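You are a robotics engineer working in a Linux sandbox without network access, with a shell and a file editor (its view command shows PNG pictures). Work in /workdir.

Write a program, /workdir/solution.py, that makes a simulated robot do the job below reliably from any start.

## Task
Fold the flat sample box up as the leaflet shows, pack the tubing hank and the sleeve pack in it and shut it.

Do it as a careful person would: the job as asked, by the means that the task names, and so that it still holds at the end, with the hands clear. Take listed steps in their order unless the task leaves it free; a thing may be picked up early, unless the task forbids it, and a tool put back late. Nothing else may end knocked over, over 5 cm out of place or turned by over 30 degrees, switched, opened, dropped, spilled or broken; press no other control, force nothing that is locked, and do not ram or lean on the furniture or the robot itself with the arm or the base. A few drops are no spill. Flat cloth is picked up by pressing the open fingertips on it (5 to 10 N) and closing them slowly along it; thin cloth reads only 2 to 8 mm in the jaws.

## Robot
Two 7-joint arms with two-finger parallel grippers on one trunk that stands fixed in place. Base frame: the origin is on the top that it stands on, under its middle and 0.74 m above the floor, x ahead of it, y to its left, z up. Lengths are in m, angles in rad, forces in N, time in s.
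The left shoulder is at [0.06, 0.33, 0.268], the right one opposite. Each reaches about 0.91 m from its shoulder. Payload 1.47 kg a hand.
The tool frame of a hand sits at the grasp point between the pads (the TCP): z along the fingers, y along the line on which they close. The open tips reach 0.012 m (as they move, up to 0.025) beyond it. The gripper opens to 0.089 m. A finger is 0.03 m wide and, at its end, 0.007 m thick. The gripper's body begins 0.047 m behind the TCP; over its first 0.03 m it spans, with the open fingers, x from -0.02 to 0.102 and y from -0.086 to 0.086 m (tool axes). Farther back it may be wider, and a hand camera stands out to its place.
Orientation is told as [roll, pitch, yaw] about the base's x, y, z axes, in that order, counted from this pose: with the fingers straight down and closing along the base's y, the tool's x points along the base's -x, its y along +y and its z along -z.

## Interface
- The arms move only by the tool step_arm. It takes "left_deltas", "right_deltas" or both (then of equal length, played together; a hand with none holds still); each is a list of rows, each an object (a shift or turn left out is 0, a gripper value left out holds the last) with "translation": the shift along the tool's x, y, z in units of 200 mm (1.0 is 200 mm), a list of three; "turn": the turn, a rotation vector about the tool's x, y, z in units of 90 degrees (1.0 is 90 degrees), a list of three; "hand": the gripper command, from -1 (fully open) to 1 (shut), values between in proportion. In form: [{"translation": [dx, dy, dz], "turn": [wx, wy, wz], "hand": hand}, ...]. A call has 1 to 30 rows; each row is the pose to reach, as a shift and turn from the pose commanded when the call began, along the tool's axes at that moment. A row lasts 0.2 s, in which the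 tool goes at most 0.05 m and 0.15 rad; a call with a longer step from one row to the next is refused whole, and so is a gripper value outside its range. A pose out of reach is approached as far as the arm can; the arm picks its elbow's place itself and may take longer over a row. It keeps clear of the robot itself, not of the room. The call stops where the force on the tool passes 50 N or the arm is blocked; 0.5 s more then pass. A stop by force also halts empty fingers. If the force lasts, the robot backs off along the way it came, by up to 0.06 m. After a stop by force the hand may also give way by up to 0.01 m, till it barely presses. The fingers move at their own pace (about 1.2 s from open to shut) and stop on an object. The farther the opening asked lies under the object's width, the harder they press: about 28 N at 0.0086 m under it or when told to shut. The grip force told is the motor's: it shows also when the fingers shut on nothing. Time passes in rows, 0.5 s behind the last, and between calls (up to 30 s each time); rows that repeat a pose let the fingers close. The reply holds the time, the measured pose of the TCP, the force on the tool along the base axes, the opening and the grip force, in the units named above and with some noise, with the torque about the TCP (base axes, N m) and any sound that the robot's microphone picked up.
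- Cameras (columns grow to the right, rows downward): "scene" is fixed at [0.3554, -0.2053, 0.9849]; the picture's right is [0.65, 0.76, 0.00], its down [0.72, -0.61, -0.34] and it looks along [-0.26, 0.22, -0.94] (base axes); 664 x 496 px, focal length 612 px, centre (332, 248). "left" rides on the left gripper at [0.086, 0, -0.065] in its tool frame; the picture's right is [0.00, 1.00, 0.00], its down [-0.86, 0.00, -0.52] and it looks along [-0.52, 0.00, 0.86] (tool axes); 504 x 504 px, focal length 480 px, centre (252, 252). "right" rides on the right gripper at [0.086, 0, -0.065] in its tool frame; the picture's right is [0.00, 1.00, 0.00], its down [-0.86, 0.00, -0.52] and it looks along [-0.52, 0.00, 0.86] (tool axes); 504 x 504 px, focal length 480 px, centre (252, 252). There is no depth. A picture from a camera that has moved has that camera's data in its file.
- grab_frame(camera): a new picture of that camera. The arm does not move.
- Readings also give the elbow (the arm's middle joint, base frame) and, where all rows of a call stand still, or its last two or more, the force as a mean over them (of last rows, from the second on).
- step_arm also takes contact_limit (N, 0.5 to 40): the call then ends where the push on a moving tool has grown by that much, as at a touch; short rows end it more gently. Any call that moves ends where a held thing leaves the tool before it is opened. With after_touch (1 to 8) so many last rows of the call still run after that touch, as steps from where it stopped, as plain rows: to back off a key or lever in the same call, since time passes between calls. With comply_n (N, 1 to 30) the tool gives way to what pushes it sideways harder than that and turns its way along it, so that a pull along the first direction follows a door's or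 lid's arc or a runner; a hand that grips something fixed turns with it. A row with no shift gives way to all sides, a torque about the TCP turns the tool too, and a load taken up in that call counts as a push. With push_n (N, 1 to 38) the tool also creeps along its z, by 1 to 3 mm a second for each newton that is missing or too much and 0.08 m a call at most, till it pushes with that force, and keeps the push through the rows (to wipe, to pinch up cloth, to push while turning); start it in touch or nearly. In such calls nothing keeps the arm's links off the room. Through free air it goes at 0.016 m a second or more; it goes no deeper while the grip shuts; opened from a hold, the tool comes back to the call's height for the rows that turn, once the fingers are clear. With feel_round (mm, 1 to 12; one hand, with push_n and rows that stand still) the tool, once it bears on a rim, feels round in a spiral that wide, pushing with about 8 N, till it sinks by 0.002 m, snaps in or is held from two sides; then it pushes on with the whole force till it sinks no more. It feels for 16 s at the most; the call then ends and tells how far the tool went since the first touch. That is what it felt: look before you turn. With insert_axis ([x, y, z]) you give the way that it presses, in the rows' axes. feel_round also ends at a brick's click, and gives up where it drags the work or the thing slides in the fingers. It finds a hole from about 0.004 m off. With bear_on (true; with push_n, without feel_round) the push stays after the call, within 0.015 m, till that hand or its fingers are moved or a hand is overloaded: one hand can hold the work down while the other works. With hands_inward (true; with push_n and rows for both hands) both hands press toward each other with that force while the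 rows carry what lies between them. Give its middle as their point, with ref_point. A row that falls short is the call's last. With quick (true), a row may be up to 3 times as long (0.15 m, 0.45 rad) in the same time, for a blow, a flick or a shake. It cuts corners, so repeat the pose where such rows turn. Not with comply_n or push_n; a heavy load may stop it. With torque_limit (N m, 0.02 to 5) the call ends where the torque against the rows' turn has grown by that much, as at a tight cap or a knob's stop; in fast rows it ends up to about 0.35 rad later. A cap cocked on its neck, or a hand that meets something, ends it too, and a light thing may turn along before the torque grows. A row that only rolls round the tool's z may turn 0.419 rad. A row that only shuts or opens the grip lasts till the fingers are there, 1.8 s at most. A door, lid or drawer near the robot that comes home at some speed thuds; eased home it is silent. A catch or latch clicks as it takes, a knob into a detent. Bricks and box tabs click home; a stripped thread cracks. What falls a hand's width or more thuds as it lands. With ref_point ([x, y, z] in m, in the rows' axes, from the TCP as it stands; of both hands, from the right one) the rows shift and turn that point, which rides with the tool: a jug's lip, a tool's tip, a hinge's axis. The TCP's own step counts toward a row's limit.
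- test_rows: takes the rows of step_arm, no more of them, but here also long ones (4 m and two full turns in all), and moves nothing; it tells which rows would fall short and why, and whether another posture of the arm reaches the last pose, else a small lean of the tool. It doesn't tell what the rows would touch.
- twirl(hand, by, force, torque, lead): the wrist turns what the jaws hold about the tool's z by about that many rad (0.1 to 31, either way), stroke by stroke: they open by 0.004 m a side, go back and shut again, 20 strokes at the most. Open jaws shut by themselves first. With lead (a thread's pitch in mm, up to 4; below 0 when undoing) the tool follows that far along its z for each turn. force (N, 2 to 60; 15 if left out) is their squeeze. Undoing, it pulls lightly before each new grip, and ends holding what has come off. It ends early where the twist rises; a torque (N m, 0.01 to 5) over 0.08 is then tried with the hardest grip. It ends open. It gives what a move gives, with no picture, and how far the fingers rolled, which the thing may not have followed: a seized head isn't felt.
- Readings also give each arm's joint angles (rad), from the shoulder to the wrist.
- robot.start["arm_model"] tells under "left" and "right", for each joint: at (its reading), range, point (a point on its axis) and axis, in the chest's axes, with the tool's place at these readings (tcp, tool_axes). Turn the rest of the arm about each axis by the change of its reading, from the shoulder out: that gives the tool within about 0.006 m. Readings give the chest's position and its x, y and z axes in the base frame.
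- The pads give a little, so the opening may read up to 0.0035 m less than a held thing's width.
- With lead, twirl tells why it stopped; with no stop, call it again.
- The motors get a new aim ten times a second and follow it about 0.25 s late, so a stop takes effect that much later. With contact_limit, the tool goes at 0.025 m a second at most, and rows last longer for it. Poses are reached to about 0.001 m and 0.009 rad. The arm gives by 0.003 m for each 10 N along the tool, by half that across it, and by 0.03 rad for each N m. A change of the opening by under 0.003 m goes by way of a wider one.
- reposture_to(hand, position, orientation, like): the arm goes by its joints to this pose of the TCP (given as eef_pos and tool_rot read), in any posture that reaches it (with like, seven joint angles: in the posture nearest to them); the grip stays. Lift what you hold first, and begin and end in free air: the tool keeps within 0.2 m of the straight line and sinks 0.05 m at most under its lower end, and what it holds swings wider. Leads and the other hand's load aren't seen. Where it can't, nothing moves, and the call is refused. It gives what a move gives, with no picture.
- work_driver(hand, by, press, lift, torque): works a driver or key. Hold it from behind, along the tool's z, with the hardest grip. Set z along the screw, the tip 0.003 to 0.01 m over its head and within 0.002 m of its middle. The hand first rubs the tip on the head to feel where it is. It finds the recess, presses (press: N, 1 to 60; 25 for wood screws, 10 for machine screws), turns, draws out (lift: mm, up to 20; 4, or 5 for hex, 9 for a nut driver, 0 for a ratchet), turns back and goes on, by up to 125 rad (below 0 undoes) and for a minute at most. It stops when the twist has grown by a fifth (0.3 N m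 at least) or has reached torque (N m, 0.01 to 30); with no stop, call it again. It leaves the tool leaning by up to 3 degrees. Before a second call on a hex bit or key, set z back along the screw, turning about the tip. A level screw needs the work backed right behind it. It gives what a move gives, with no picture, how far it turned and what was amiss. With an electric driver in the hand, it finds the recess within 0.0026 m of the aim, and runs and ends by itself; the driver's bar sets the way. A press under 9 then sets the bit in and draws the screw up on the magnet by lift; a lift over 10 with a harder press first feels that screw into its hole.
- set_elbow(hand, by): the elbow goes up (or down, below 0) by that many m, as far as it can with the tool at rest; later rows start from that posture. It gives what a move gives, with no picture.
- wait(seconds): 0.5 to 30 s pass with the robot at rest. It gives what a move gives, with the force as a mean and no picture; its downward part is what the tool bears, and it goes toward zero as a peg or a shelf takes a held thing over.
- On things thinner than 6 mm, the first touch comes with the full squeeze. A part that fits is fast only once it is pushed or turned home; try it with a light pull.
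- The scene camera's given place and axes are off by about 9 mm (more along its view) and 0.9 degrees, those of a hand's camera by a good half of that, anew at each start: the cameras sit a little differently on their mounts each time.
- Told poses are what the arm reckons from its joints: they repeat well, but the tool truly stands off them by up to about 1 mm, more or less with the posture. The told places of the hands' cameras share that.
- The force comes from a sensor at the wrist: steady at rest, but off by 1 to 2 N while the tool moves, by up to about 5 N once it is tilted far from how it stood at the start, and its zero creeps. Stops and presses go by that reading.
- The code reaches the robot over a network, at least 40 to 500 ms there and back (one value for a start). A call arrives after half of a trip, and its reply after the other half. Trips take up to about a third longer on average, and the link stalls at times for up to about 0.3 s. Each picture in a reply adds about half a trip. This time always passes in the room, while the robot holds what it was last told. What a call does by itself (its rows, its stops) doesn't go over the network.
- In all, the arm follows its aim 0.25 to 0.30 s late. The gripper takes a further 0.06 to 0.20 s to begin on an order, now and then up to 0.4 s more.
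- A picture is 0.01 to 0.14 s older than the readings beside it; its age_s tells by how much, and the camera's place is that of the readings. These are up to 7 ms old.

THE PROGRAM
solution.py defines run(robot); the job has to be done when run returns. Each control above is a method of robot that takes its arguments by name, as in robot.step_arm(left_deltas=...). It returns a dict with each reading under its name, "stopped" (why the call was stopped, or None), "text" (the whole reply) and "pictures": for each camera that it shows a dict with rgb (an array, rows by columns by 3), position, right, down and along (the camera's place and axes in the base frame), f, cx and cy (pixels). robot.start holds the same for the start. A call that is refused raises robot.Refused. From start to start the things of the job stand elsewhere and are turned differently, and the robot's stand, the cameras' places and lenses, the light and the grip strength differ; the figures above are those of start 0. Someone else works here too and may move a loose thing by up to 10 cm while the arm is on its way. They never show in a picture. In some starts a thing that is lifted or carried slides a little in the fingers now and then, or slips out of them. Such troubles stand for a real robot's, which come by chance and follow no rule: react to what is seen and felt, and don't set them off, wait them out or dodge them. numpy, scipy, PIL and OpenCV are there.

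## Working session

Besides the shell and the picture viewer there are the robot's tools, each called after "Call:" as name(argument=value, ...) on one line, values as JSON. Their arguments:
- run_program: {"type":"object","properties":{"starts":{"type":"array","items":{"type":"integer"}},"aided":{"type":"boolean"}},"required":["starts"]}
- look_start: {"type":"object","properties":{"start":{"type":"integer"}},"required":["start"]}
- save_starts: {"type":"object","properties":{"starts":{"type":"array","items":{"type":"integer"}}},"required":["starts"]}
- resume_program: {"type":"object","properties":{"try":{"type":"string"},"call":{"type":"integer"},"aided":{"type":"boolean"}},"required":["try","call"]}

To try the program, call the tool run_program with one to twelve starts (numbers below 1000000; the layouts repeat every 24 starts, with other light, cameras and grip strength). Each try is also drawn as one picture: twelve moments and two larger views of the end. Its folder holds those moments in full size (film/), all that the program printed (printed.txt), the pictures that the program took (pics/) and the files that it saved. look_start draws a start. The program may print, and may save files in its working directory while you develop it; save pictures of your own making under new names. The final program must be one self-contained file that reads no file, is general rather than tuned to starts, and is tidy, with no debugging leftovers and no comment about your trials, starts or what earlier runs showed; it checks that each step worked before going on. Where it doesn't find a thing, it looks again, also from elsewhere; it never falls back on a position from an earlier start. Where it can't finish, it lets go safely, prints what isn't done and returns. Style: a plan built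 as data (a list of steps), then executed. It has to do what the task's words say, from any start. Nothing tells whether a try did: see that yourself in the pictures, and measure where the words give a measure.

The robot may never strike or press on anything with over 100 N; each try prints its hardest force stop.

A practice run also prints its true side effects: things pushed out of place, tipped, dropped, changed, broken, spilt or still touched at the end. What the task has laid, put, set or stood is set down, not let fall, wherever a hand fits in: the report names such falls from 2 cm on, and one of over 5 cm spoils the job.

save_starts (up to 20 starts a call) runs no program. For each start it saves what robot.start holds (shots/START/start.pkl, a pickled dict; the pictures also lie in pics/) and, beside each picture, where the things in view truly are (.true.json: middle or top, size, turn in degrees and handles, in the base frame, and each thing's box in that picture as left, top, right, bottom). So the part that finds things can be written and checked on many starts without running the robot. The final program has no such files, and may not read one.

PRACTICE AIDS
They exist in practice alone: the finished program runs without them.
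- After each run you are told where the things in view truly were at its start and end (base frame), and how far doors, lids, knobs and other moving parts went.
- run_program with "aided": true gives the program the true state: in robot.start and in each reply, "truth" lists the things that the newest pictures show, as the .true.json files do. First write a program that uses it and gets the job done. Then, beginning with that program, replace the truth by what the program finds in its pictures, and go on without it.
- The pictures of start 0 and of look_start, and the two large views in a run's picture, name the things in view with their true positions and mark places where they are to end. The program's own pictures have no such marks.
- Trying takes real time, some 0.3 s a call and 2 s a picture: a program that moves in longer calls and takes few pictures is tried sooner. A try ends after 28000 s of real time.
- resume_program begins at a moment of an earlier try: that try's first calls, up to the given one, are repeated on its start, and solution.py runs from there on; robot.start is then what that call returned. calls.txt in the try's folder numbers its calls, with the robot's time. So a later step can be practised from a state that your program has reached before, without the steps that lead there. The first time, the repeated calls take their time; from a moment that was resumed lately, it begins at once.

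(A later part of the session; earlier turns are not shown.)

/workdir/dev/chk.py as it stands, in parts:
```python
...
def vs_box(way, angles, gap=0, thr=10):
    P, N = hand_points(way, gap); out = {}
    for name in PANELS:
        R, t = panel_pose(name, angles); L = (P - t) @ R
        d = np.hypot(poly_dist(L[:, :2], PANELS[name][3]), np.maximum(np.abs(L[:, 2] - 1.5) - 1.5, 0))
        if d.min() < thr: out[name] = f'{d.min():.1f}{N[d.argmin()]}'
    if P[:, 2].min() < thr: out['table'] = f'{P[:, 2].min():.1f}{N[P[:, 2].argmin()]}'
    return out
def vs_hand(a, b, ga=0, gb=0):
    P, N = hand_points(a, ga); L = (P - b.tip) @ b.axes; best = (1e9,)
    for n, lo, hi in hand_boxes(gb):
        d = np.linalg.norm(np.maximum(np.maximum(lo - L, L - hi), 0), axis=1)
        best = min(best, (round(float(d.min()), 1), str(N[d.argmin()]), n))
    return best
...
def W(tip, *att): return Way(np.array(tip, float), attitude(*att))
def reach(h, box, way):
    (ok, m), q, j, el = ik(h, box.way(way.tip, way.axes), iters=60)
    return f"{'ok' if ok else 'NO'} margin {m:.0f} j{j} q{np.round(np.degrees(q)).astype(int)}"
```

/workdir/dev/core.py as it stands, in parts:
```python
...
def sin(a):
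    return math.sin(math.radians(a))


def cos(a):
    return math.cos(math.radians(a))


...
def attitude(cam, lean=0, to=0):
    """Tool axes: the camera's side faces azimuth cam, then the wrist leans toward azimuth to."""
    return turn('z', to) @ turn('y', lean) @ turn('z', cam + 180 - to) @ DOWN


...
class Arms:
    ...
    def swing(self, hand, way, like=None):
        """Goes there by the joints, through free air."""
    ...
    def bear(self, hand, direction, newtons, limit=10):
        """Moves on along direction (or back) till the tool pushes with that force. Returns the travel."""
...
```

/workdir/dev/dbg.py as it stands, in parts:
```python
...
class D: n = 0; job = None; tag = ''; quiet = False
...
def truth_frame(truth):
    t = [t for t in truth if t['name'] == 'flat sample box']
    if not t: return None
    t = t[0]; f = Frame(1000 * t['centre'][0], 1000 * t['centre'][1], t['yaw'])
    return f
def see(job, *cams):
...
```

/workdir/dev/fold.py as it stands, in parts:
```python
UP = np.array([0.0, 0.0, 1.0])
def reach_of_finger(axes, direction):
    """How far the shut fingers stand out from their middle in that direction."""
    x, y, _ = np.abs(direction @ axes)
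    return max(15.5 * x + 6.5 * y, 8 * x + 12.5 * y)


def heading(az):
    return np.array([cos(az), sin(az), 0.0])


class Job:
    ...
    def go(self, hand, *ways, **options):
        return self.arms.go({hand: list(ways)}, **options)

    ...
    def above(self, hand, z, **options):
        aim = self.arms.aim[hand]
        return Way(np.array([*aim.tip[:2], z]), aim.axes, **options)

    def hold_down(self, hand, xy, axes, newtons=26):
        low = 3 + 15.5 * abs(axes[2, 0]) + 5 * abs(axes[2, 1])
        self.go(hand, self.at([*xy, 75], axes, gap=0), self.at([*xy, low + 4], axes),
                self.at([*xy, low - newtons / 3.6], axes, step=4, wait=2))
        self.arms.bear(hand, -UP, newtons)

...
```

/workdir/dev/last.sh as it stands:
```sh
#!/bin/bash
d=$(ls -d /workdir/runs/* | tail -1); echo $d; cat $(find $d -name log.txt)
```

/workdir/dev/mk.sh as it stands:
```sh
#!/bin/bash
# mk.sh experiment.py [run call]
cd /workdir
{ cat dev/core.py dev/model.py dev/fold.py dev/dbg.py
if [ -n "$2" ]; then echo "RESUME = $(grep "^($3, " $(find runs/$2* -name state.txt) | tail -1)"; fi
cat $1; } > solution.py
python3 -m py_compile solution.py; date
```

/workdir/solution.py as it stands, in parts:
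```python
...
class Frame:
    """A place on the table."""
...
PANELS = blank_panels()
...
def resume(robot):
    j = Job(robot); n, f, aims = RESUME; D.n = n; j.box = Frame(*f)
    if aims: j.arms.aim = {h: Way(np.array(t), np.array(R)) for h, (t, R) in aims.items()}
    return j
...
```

Call:
resume_program(try="runs/025_start3", call=37, aided=true)

```text
start 3: the program crashed; ended at 124 s after 9 calls; force stops 0; side effects: flat box is still touched; picture: runs/028_start3/film.png
truly, at the start (base frame, m): flat sample box middle [0.197, -0.048, 0.002], turned 94.0 degrees; tubing hank middle [0.203, -0.279, 0.009], turned -18.0 degrees; flat sample box inside top [0.195, -0.048, 0.003], turned 94.0 degrees; sleeve pack middle [0.032, 0.187, 0.013], turned 43.0 degrees; flat sample box right front ear middle [0.276, 0.058, 0.002], turned to -0.0 degrees (shut 90.0, open 0.0); flat sample box inner wall middle [0.326, -0.04, 0.002], turned to 0.0 degrees (shut 90.0, open 0.0); flat sample box wall top middle [0.304, -0.041, 0.002], turned to -0.0 degrees (shut 90.0, open 0.0); flat sample box front wall middle [0.281, -0.043, 0.002], turned to -0.0 degrees (shut 90.0, open 0.0); flat sample box right side middle [0.191, 0.053, 0.002], turned to 0.0 degrees (shut 90.0, open 0.0); flat sample box left front ear middle [0.288, -0.144, 0.002], turned to -0.0 degrees (shut 90.0, open 0.0); flat sample box right back ear middle [0.108, 0.047, 0.002], turned to 0.0 degrees (shut 90.0, open 0.0); flat sample box left side middle [0.203, -0.149, 0.002], turned to 0.0 degrees (shut 90.0, open 0.0); flat sample box back wall middle [0.113, -0.053, 0.002], turned to -0.0 degrees (shut 90.0, open 0.0); flat sample box left back ear middle [0.121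, -0.154, 0.002], turned to 0.0 degrees (shut 90.0, open 0.0)
truly, at the end (base frame, m): flat sample box middle [0.225, -0.003, 0.001], turned 90.0 degrees; tubing hank middle [0.203, -0.279, 0.009], turned -18.0 degrees; flat sample box inside top [0.223, -0.003, 0.003], turned 90.0 degrees; sleeve pack middle [0.032, 0.187, 0.013], turned 43.0 degrees; flat sample box left side middle [0.224, -0.092, 0.02], turned to 69.3 degrees (shut 90.0, open 0.0); flat sample box back wall middle [0.141, -0.003, 0.002], turned to 0.2 degrees (shut 90.0, open 0.0); flat sample box right front ear middle [0.294, 0.062, 0.027], turned to 71.2 degrees (shut 90.0, open 0.0); flat sample box left front ear middle [0.294, -0.071, 0.028], turned to 69.0 degrees (shut 90.0, open 0.0); flat sample box front wall middle [0.309, -0.004, 0.004], turned to 5.7 degrees (shut 90.0, open 0.0); flat sample box wall top middle [0.331, -0.004, 0.007], turned to 12.2 degrees (shut 90.0, open 0.0); flat sample box inner wall middle [0.353, -0.004, 0.013], turned to -1.5 degrees (shut 90.0, open 0.0); flat sample box right back ear middle [0.157, 0.065, 0.026], turned to 71.3 degrees (shut 90.0, open 0.0); flat sample box right side middle [0.226, 0.084, 0.02], turned to 71.8 degrees (shut 90.0, open 0.0); flat sample box lid middle [0.063, -0.002, 0.002], turned to -0.0 degrees (shut 90.0, open 0.0); flat sample box right lid wing middle [0.061, 0.089, 0.002], turned to 0.0 degrees (shut 90.0, open 0.0); flat sample box lid flap middle [-0.011, -0.001, 0.002], turned to -0.0 degrees (shut 90.0, open 0.0)
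truly, parts that move: flat sample box right front ear turns from 90 (shut) to 0 (open) degrees: -0 at the start, -0 to 71.3 on the way, 71.2 at the end; flat sample box inner wall turns from 90 (shut) to 0 (open) degrees: 0 at the start, -1.5 to 0 on the way, -1.5 at the end; flat sample box wall top turns from 90 (shut) to 0 (open) degrees: -0 at the start, -0 to 12.2 on the way, 12.2 at the end; flat sample box front wall turns from 90 (shut) to 0 (open) degrees: -0 at the start, -0 to 5.7 on the way, 5.7 at the end; flat sample box right side turns from 90 (shut) to 0 (open) degrees: 0 at the start, 0 to 71.8 on the way, 71.8 at the end; flat sample box left front ear turns from 90 (shut) to 0 (open) degrees: -0 at the start, -0 to 69 on the way, 69 at the end; flat sample box right back ear turns from 90 (shut) to 0 (open) degrees: 0 at the start, 0 to 71.3 on the way, 71.3 at the end; flat sample box left side turns from 90 (shut) to 0 (open) degrees: 0 at the start, 0 to 69.3 on the way, 69.3 at the end
Traceback (most recent call last):
  File "solution.py", line 373, in run
    at = lift_front(j, 'left', -75, 10)
  File "solution.py", line 361, in lift_front
    if j.arms.force(hand) @ outward < 0.8: raise Failed('slid')
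                                           ^^^^^^^^^^^^^^^^^^^^
<run_path>.Failed: slid
```

```bash
cd /workdir; sh dev/last.sh
```

```text
/workdir/runs/028_start3
#38 99s | l [37. 0.4 73.3] e[1.1 1.4 -6.7] F[0. -0.3 0.3] g0.0
#39 102s | l [140.2 0. 80.1] e[0. 0. 0.] F[0.1 0.1 -0.6] g0.0 q[-9 -61 62 164 56 69 81]
#40 106s | r [-20. 14.3 8.2] e[0. -0.7 4.4] F[-5.7 3.5 23. ] g0.0
#41 112s | l [8.9 -170.7 79.7] e[-1.1 -0.7 -0.3] F[-0.1 -0. -0.5] g0.0
#42 SEE BW=0 FW=0 IW=0 LBE=69 LFE=69 LID=0 LS=69 LW=0 RBE=71 RFE=71 RS=72 WT=0 box=([1.0, 0.0, 1.0], 0, 0)
#43 115s | l [9.3 -162.4 0.9] e[-0.7 -3.3 1.4] F[0.3 -5.7 -0.5] g0.0
#44 116s | l [9.5 -162.3 0.9] e[-0.5 -3.9 1.4] F[0.5 -6.3 -0.5] g0.0
#45 118s | l [9.7 -162.2 1.4] e[-0.3 -4.3 1.9] F[0.5 -7.6 -0.5] g0.0
#46 124s | l [10.2 -78. 72.5] e[0.2 0.2 0.5] F[-0.1 0.1 -0.6] g0.0
```

```bash
cd /workdir
cat > /tmp/t.py <<'EOF'
exec(open('/workdir/dev/chk.py').read())
ang={n:70 for n in PANELS if 'side' in n or 'ear' in n}
B=Frame(225,0,90)
for w in (W([0,-80,6],180,30,90),W([0,-80,6],180,35,110),W([-5,-78,8],120,30,120),W([0,-76,10],90,30,90),W([-5,-78,8],135,30,135)):
    print(w.tip, vs_box(w,ang), vs_box(w,{**ang,'wall top':62,'inner wall':62}), reach('right',B,w))
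    print('   ',[vs_hand(w,l)[0] for l in (W([0,-150,25],-75),W([30,-133,30],-75),W([45,-133,30],-75),W([45,-120,30],-75),W([45,-107,30],-75),W([45,-107,25],-75,20,-60))])
EOF
python3 /tmp/t.py
```

```text
[  0. -80.   6.] {'floor': '3.9stem', 'front wall': '0.0pad', 'table': '2.7pad'} {'floor': '3.9stem', 'front wall': '0.0pad', 'inner wall': '7.2stem', 'table': '2.7pad'} ok margin 36 j4 q[-22 -78 104 145  85  43 109]
    [14.2, 2.7, 4.6, 0.0, 0.0, 18.9]
[  0. -80.   6.] {'floor': '2.1stem', 'front wall': '0.0pad', 'left side': '8.4cam', 'table': '-0.5pad'} {'floor': '2.1stem', 'front wall': '0.0pad', 'inner wall': '8.1stem', 'left side': '8.4cam', 'table': '-0.5pad'} ok margin 36 j4 q[ -59  -22  116  145 -116    4  -91]
    [19.6, 10.6, 13.9, 3.5, 0.0, 28.6]
[ -5. -78.   8.] {'floor': '0.0pad', 'front wall': '0.0pad', 'left side': '0.9cam', 'left front ear': '4.6knuckle', 'table': '0.3pad'} {'floor': '0.0pad', 'front wall': '0.0pad', 'inner wall': '2.7pad', 'left side': '0.9cam', 'left front ear': '4.6knuckle', 'table': '0.3pad'} ok margin 33 j4 q[  50    8    0  148 -115   11  -47]
    [7.6, 6.8, 13.0, 3.5, 2.8, 31.5]
[  0. -76.  10.] {'floor': '0.0pad', 'front wall': '1.4pad', 'table': '2.3pad'} {'floor': '0.0pad', 'front wall': '1.4pad', 'inner wall': '5.7pad', 'table': '2.3pad'} ok margin 35 j4 q[ 22  12  40 146 -78  34 -49]
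    [12.6, 1.9, 5.5, 0.0, 0.0, 20.6]
[ -5. -78.   8.] {'floor': '0.0pad', 'front wall': '0.0pad', 'left side': '0.0cam', 'left front ear': '4.3knuckle', 'table': '0.3pad'} {'floor': '0.0pad', 'front wall': '0.0pad', 'inner wall': '1.7pad', 'left side': '0.0cam', 'left front ear': '4.3knuckle', 'table': '0.3pad'} ok margin 31 j5 q[  38   10   10  144 -144    5  -34]
    [3.0, 6.6, 15.3, 7.8, 2.1, 32.3]
```

```bash
cd /workdir; cat > /tmp/t.py <<'EOF'
exec(open('/workdir/dev/chk.py').read())
ang={n:70 for n in PANELS if 'side' in n or 'ear' in n}
B=Frame(225,0,90)
L=lambda x,y,z,l=25,to=0:W([x,y,z],-90,l,to)
for w in (W([0,-80,6],180,30,90),W([0,-80,7],180,30,110),W([0,-80,8],180,28,125),W([0,-80,8],165,30,115)):
    print(w.tip, vs_box(w,ang), vs_box(w,{**ang,'wall top':62,'inner wall':62}), reach('right',B,w))
    print('   ',[vs_hand(w,l)[0] for l in (L(0,-150,25),L(0,-150,25,0),L(20,-133,30),L(40,-133,30),L(40,-120,30),L(40,-107,30),L(40,-107,30,30,-20))])
print(vs_box(L(40,-107,30),{**ang,'wall top':62,'inner wall':62}), reach('left',B,L(40,-107,30)))
def straddle(y,z,lean,gap=40,x=0):
    e=np.array([0,cos(lean),sin(lean)]); return W(np.array([x,y,z])+gap/2*e,0,lean,-90)
for f,lean in ((46,60),(70,36),(90,16)):
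    y,z=-64-31*cos(f)-1.5*sin(f),1.5+31*sin(f)-1.5*cos(f); w=straddle(y,z,lean,x=15)
    print(f,vs_box(w,{**ang,'front wall':f,'wall top':45,'inner wall':45},40), reach('left',B,w), vs_hand(w,W([-20,25,8],195,25,160),40))
w=straddle(-65.5,10,0,x=15); print(vs_hand(w,W([-20,25,8],195,25,160),40),vs_hand(w,W([-25,30,8],180,28,135),40),vs_box(W([-25,30,8],180,28,135),ang))
EOF
python3 /tmp/t.py
```

```text
[  0. -80.   6.] {'floor': '3.9stem', 'front wall': '0.0pad', 'table': '2.7pad'} {'floor': '3.9stem', 'front wall': '0.0pad', 'inner wall': '7.2stem', 'table': '2.7pad'} ok margin 36 j4 q[-22 -78 104 145  85  43 109]
    [16.1, 16.9, 8.3, 26.4, 15.3, 4.2, 17.2]
[  0. -80.   7.] {'floor': '4.0stem', 'front wall': '0.0pad', 'table': '1.3pad'} {'floor': '4.0stem', 'front wall': '0.0pad', 'inner wall': '5.8stem', 'table': '1.3pad'} ok margin 33 j4 q[-33 -47 115 148  98  13  87]
    [15.6, 13.0, 22.8, 27.0, 18.0, 11.9, 22.3]
[  0. -80.   8.] {'floor': '5.4stem', 'front wall': '0.0pad', 'table': '1.3pad'} {'floor': '5.4stem', 'front wall': '0.0pad', 'inner wall': '3.1stem', 'table': '1.3pad'} ok margin 34 j4 q[  35    9   13  147 -114    8 -110]
    [18.9, 3.3, 17.2, 26.4, 22.0, 18.1, 25.9]
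[  0. -80.   8.] {'floor': '4.6stem', 'front wall': '0.0pad', 'left side': '4.9cam', 'table': '0.5pad'} {'floor': '4.6stem', 'front wall': '0.0pad', 'inner wall': '3.5stem', 'left side': '4.9cam', 'table': '0.5pad'} ok margin 32 j4 q[  33    9   19  149 -105   16 -102]
    [26.8, 4.4, 22.1, 35.5, 29.4, 20.0, 28.4]
{'inner wall': '0.0pad'} ok margin 31 j4 q[-51 -25  94 150  84  42 -26]
46 {'front wall': '0.1pad', 'wall top': '3.0stem', 'inner wall': '0.2pad'} ok margin 67 j7 q[ 40  45  -9  94  33  99 108] (57.1, 'pad', 'knuckle')
70 {'front wall': '0.1pad', 'wall top': '3.0stem', 'inner wall': '0.2pad'} ok margin 61 j3 q[-83 -45 114 116  54  91  94] (38.2, 'stem', 'knuckle')
90 {'front wall': '0.1pad', 'wall top': '3.0stem', 'inner wall': '0.2pad'} ok margin 48 j2 q[-52 -68  89 131  72  92  89] (13.7, 'knuckle', 'body2')
(0.0, 'body2', 'body2') (9.2, 'body2', 'body2') {'floor': '0.0pad', 'left back ear': '1.6widen', 'table': '0.7pad'}
```

```bash
cd /workdir; cat > dev/x4.py <<'EOF'
def prebend(j, hand='left'):
    axes = attitude(-90, 25, 0); out = heading(-90); outward = j.box.axes @ out; L = 43.3
    def at(u, z, x=8, axes=axes, **o): return j.at([x, -103.2 - u - 15.5, z + 2.2], axes, **o)
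    j.go(hand, at(L + 8, 70, gap=0), at(L + 8, 8), at(L + 7, -0.5, step=4), at(L - 6, -0.5, step=3, wait=2))
    r = L - 6 - j.arms.bear(hand, -outward, 15)
    j.go(hand, *[at(r * cos(a), r * sin(a) - 0.5, step=4) for a in range(4, 50, 4)]); see(j, hand)
    ways = [at(L + 8, r * sin(48), step=15), at(L + 8, 1, x=40, step=20), at(L - 2, 1, x=40, step=6)]
    for a in range(10, 91, 8): ways.append(at(L * cos(a) + 3.5 * sin(a) - 4, np.clip(L * sin(a) - 7, 1, 32), x=40, step=7))
    ways += [at(-4, 32, 40, step=6), at(-11, 30, 40, attitude(-90, 30, -20), step=6, wait=2)]
    j.go(hand, *ways); see(j, hand)
    j.go(hand, at(25, 30, 40, step=15), at(30, 70, 40))
def lift_front(j, hand='left'):
    axes = attitude(-75); out = heading(-90); half = reach_of_finger(axes, out); outward = j.box.axes @ out; L = 44
    at = lambda u, z, **o: j.at(out * (64 + u + half) + UP * z, axes, **o)
    j.go(hand, at(L + 32, 60, gap=0), at(L + 32, 8), at(L + 30, 1, step=6), at(L - 5, 1, step=6, wait=2)); see(j, hand)
    r = L - 5 - j.arms.bear(hand, -outward, 14)
    j.go(hand, *[at(r * cos(a), 1 + r * sin(a) * 0.9, step=5) for a in range(5, 46, 5)]); see(j, hand)
    j.go(hand, at(12, 28, step=5), at(0, 28, step=5, wait=2)); see(j, hand)
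    j.go(hand, at(45, 28, step=15), at(50, 80))
def run(robot):
    j = Job(robot); j.box = truth_frame(robot.start['truth']); a = j.arms; A = attitude
    D.n = 37
    j.go('left', j.above('left', 80)); a.swing('left', j.at([140, 0, 80], A(-15)))
    j.hold_down('right', (-20, 15), A(195, 25, 170), 15)
    h = reach_of_finger(A(-15), heading(0))
    j.go('left', j.at([135, 0, 28], A(-15)), j.at([80 + h, 0, 28], A(-15), step=10, wait=1), j.at([125, 0, 28], A(-15), step=20), j.at([125, 0, 80], A(-15)), j.at([30, -190, 80], A(-90, 25, 0)))
    j.go('right', j.above('right', 70))
    j.hold_down('right', (0, -80), A(180, 30, 115), 26)
    prebend(j); see(j, 'left')
    j.go('right', j.above('right', 70))
    j.hold_down('right', (-12, 20), A(180, 28, 150), 26)
    lift_front(j); see(j, 'left')
EOF
sh dev/mk.sh dev/x4.py
```

```text
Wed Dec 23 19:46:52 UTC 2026
```

Call:
resume_program(try="runs/025_start3", call=37, aided=true)

```text
start 3: the program crashed; ended at 151 s after 25 calls; force stops 0; side effects: flat box is still touched; flat box roll is still touched; flat box inner is still touched; picture: runs/029_start3/film.png
truly, at the start (base frame, m): flat sample box middle [0.197, -0.048, 0.002], turned 94.0 degrees; tubing hank middle [0.203, -0.279, 0.009], turned -18.0 degrees; flat sample box inside top [0.195, -0.048, 0.003], turned 94.0 degrees; sleeve pack middle [0.032, 0.187, 0.013], turned 43.0 degrees; flat sample box right front ear middle [0.276, 0.058, 0.002], turned to -0.0 degrees (shut 90.0, open 0.0); flat sample box inner wall middle [0.326, -0.04, 0.002], turned to 0.0 degrees (shut 90.0, open 0.0); flat sample box wall top middle [0.304, -0.041, 0.002], turned to -0.0 degrees (shut 90.0, open 0.0); flat sample box front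 wall middle [0.281, -0.043, 0.002], turned to -0.0 degrees (shut 90.0, open 0.0); flat sample box right side middle [0.191, 0.053, 0.002], turned to 0.0 degrees (shut 90.0, open 0.0); flat sample box left front ear middle [0.288, -0.144, 0.002], turned to -0.0 degrees (shut 90.0, open 0.0); flat sample box right back ear middle [0.108, 0.047, 0.002], turned to 0.0 degrees (shut 90.0, open 0.0); flat sample box left side middle [0.203, -0.149, 0.002], turned to 0.0 degrees (shut 90.0, open 0.0); flat sample box back wall middle [0.113, -0.053, 0.002], turned to -0.0 degrees (shut 90.0, open 0.0); flat sample box left back ear middle [0.121, -0.154, 0.002], turned to 0.0 degrees (shut 90.0, open 0.0)
truly, at the end (base frame, m): flat sample box middle [0.223, -0.003, 0.001], turned 90.0 degrees; tubing hank middle [0.203, -0.279, 0.009], turned -18.0 degrees; flat sample box inside top [0.221, -0.003, 0.003], turned 90.0 degrees; sleeve pack middle [0.032, 0.187, 0.013], turned 43.0 degrees; flat sample box inner wall middle [0.325, -0.002, 0.03], turned to 3.9 degrees (shut 90.0, open 0.0); flat sample box wall top middle [0.326, -0.002, 0.008], turned to 85.2 degrees (shut 90.0, open 0.0); flat sample box front wall middle [0.307, -0.002, 0.003], turned to 3.8 degrees (shut 90.0, open 0.0); flat sample box back wall middle [0.139, -0.003, 0.001], turned to 0.2 degrees (shut 90.0, open 0.0); flat sample box left side middle [0.223, -0.091, 0.02], turned to 69.3 degrees (shut 90.0, open 0.0); flat sample box left front ear middle [0.292, -0.07, 0.028], turned to 68.9 degrees (shut 90.0, open 0.0); flat sample box right front ear middle [0.291, 0.063, 0.027], turned to 71.2 degrees (shut 90.0, open 0.0); flat sample box right back ear middle [0.155, 0.065, 0.026], turned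 to 71.2 degrees (shut 90.0, open 0.0); flat sample box right side middle [0.223, 0.085, 0.02], turned to 71.8 degrees (shut 90.0, open 0.0); flat sample box lid middle [0.061, -0.003, 0.002], turned to 0.0 degrees (shut 90.0, open 0.0); flat sample box left lid wing middle [0.058, -0.095, 0.002], turned to 0.0 degrees (shut 90.0, open 0.0); flat sample box right lid wing middle [0.058, 0.088, 0.002], turned to 0.0 degrees (shut 90.0, open 0.0)
truly, parts that move: flat sample box right front ear turns from 90 (shut) to 0 (open) degrees: -0 at the start, -0 to 71.3 on the way, 71.2 at the end; flat sample box inner wall turns from 90 (shut) to 0 (open) degrees: 0 at the start, 0 to 14.5 on the way, 3.9 at the end; flat sample box wall top turns from 90 (shut) to 0 (open) degrees: -0 at the start, -0 to 99.2 on the way, 85.2 at the end; flat sample box front wall turns from 90 (shut) to 0 (open) degrees: -0 at the start, -0 to 3.8 on the way, 3.8 at the end; flat sample box right side turns from 90 (shut) to 0 (open) degrees: 0 at the start, 0 to 71.8 on the way, 71.8 at the end; flat sample box left front ear turns from 90 (shut) to 0 (open) degrees: -0 at the start, -0 to 69 on the way, 68.9 at the end; flat sample box right back ear turns from 90 (shut) to 0 (open) degrees: 0 at the start, 0 to 71.3 on the way, 71.2 at the end; flat sample box left side turns from 90 (shut) to 0 (open) degrees: 0 at the start, 0 to 69.3 on the way, 69.3 at the end
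Traceback (most recent call last):
  File "solution.py", line 382, in run
    lift_front(j); see(j, 'left')
    ~~~~~~~~~~^^^
  File "solution.py", line 366, in lift_front
    r = L - 5 - j.arms.bear(hand, -outward, 14)
                ~~~~~~~~~~~^^^^^^^^^^^^^^^^^^^^
  File "solution.py", line 179, in bear
    raise Failed('the finger found nothing firm to bear on')
<run_path>.Failed: the finger found nothing firm to bear on
```

```bash
cd /workdir; sh dev/last.sh
```

```text
/workdir/runs/029_start3
#38 99s | l [37. 0.4 73.3] e[1.1 1.4 -6.7] F[0. -0.3 0.3] g0.0
#39 102s | l [140.2 0. 80.1] e[0. 0. 0.] F[0.1 0.1 -0.6] g0.0 q[-9 -61 62 164 56 69 81]
#40 106s | r [-19.5 14.3 8.3] e[0.5 -0.7 2.6] F[-3.7 2.5 15.8] g0.0
#41 112s | l [29.5 -190.1 80.2] e[-0.5 -0.1 0.2] F[0.4 -0.3 -0.8] g0.0
#42 113s | r [-20. 15.2 69.1] e[0. 0.2 -0.9] F[0.2 -0.4 0.1] g0.0
#43 116s | r [1.2 -80.5 6.3] e[1.2 -0.5 4.9] F[-4. 4.4 21.4] g0.0
#44 117s | r [1.2 -80.5 6.1] e[1.2 -0.5 6.3] F[-5.5 5.4 27.1] g0.0
#45 121s | l [7.7 -161.7 3.9] e[-0.3 -5.7 2.2] F[-0.4 -7.8 -0.5] g0.0
#46 122s | l [7.8 -161.8 4.7] e[-0.2 -8.2 3. ] F[-0.5 -9.8 -0.6] g0.0
#47 124s | l [8.2 -161.5 5. ] e[0.2 -9.6 3.3] F[-0.1 -11.9 -0.4] g0.0
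#48 125s | l [8.6 -160.7 5.5] e[0.6 -9.9 3.8] F[-0. -13. -0.2] g0.0
#49 128s | l [8.4 -149.7 30.8] e[0.4 -9.5 5.2] F[2.7 -11.3 4.3] g0.0
#50 SEE BW=0 FW=0 IW=14 LBE=69 LFE=69 LID=0 LS=69 LW=0 RBE=71 RFE=71 RS=72 WT=29 box=([1.0, 1.0, 2.0], 1, 0)
#51 134s | l [39.3 -107.9 32.5] e[-0.7 -0.2 0.3] F[-0.9 -3. -0.1] g0.0
#52 SEE BW=0 FW=0 IW=10 LBE=69 LFE=69 LID=0 LS=69 LW=0 RBE=71 RFE=71 RS=72 WT=99 box=([1.0, 1.0, 2.0], 1, 0)
#53 136s | l [39.9 -148.8 72.2] e[-0.1 -0.1 -0. ] F[0.2 -0.2 -0.4] g0.0
#54 SEE BW=0 FW=0 IW=2 LBE=69 LFE=69 LID=0 LS=69 LW=0 RBE=71 RFE=71 RS=72 WT=51 box=([1.0, 1.0, 2.0], 1, 0)
#55 138s | r [0.1 -80.6 69.6] e[0.1 -0.6 -0.4] F[-0. 0.2 -0.2] g0.0
#56 140s | r [-11.4 19. 8.8] e[0.6 -1. 5.6] F[-5.8 1.1 22.3] g0.0
#57 144s | l [-0.8 -120.3 1.2] e[-0.8 -0.6 0.2] F[-0.7 -3. 0.5] g0.0
#58 SEE BW=0 FW=2 IW=6 LBE=69 LFE=69 LID=0 LS=69 LW=0 RBE=71 RFE=71 RS=72 WT=84 box=([1.0, 1.0, 1.0], 1, 0)
#59 146s | l [-0.7 -120.  2.2] e[-0.7 -4. 1.2] F[0.2 -7. 0.5] g0.0
#60 148s | l [-0.1 -119.  3. ] e[-0.1 -5.3 2. ] F[1. -9.6 1.2] g0.0
#61 149s | l [0.3 -118.3 3.2] e[0.3 -6.1 2.2] F[1. -11.1 0.7] g0.0
#62 151s | l [0.4 -118.  3.3] e[0.4 -6.8 2.3] F[2.1 -11.5 0.6] g0.0
```

```bash
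cd /workdir; ls dev runs; wc -l dev/*.py
```

```text
dev:
base.py
chk.py
core.py
dbg.py
e1.py
e2.py
e3.py
e4.py
fold.py
kin.py
last.sh
lib1.py
mk.sh
model.py
mont.py
ortho.py
s1.py
x1.py
x2.py
x3.py
x4.py

runs:
003_start0
004_start13
005_start13
006_start0
007_start0
008_start5
009_start3
010_start3
011_start3
012_start3
013_start3
014_start3
015_start3
016_start3
017_start3
018_start3
019_start3
020_start16
021_start3
022_start12
022_start17
022_start18
022_start9
023_start3
024_start3
025_start3
026_start3
027_start3
028_start3
029_start3
  118 dev/base.py
   64 dev/chk.py
  179 dev/core.py
   41 dev/dbg.py
   16 dev/e1.py
   28 dev/e2.py
    9 dev/e3.py
   12 dev/e4.py
   78 dev/fold.py
   26 dev/kin.py
   46 dev/lib1.py
   52 dev/model.py
    9 dev/mont.py
   12 dev/ortho.py
    9 dev/s1.py
   51 dev/x1.py
   22 dev/x2.py
   27 dev/x3.py
   32 dev/x4.py
  831 total
```

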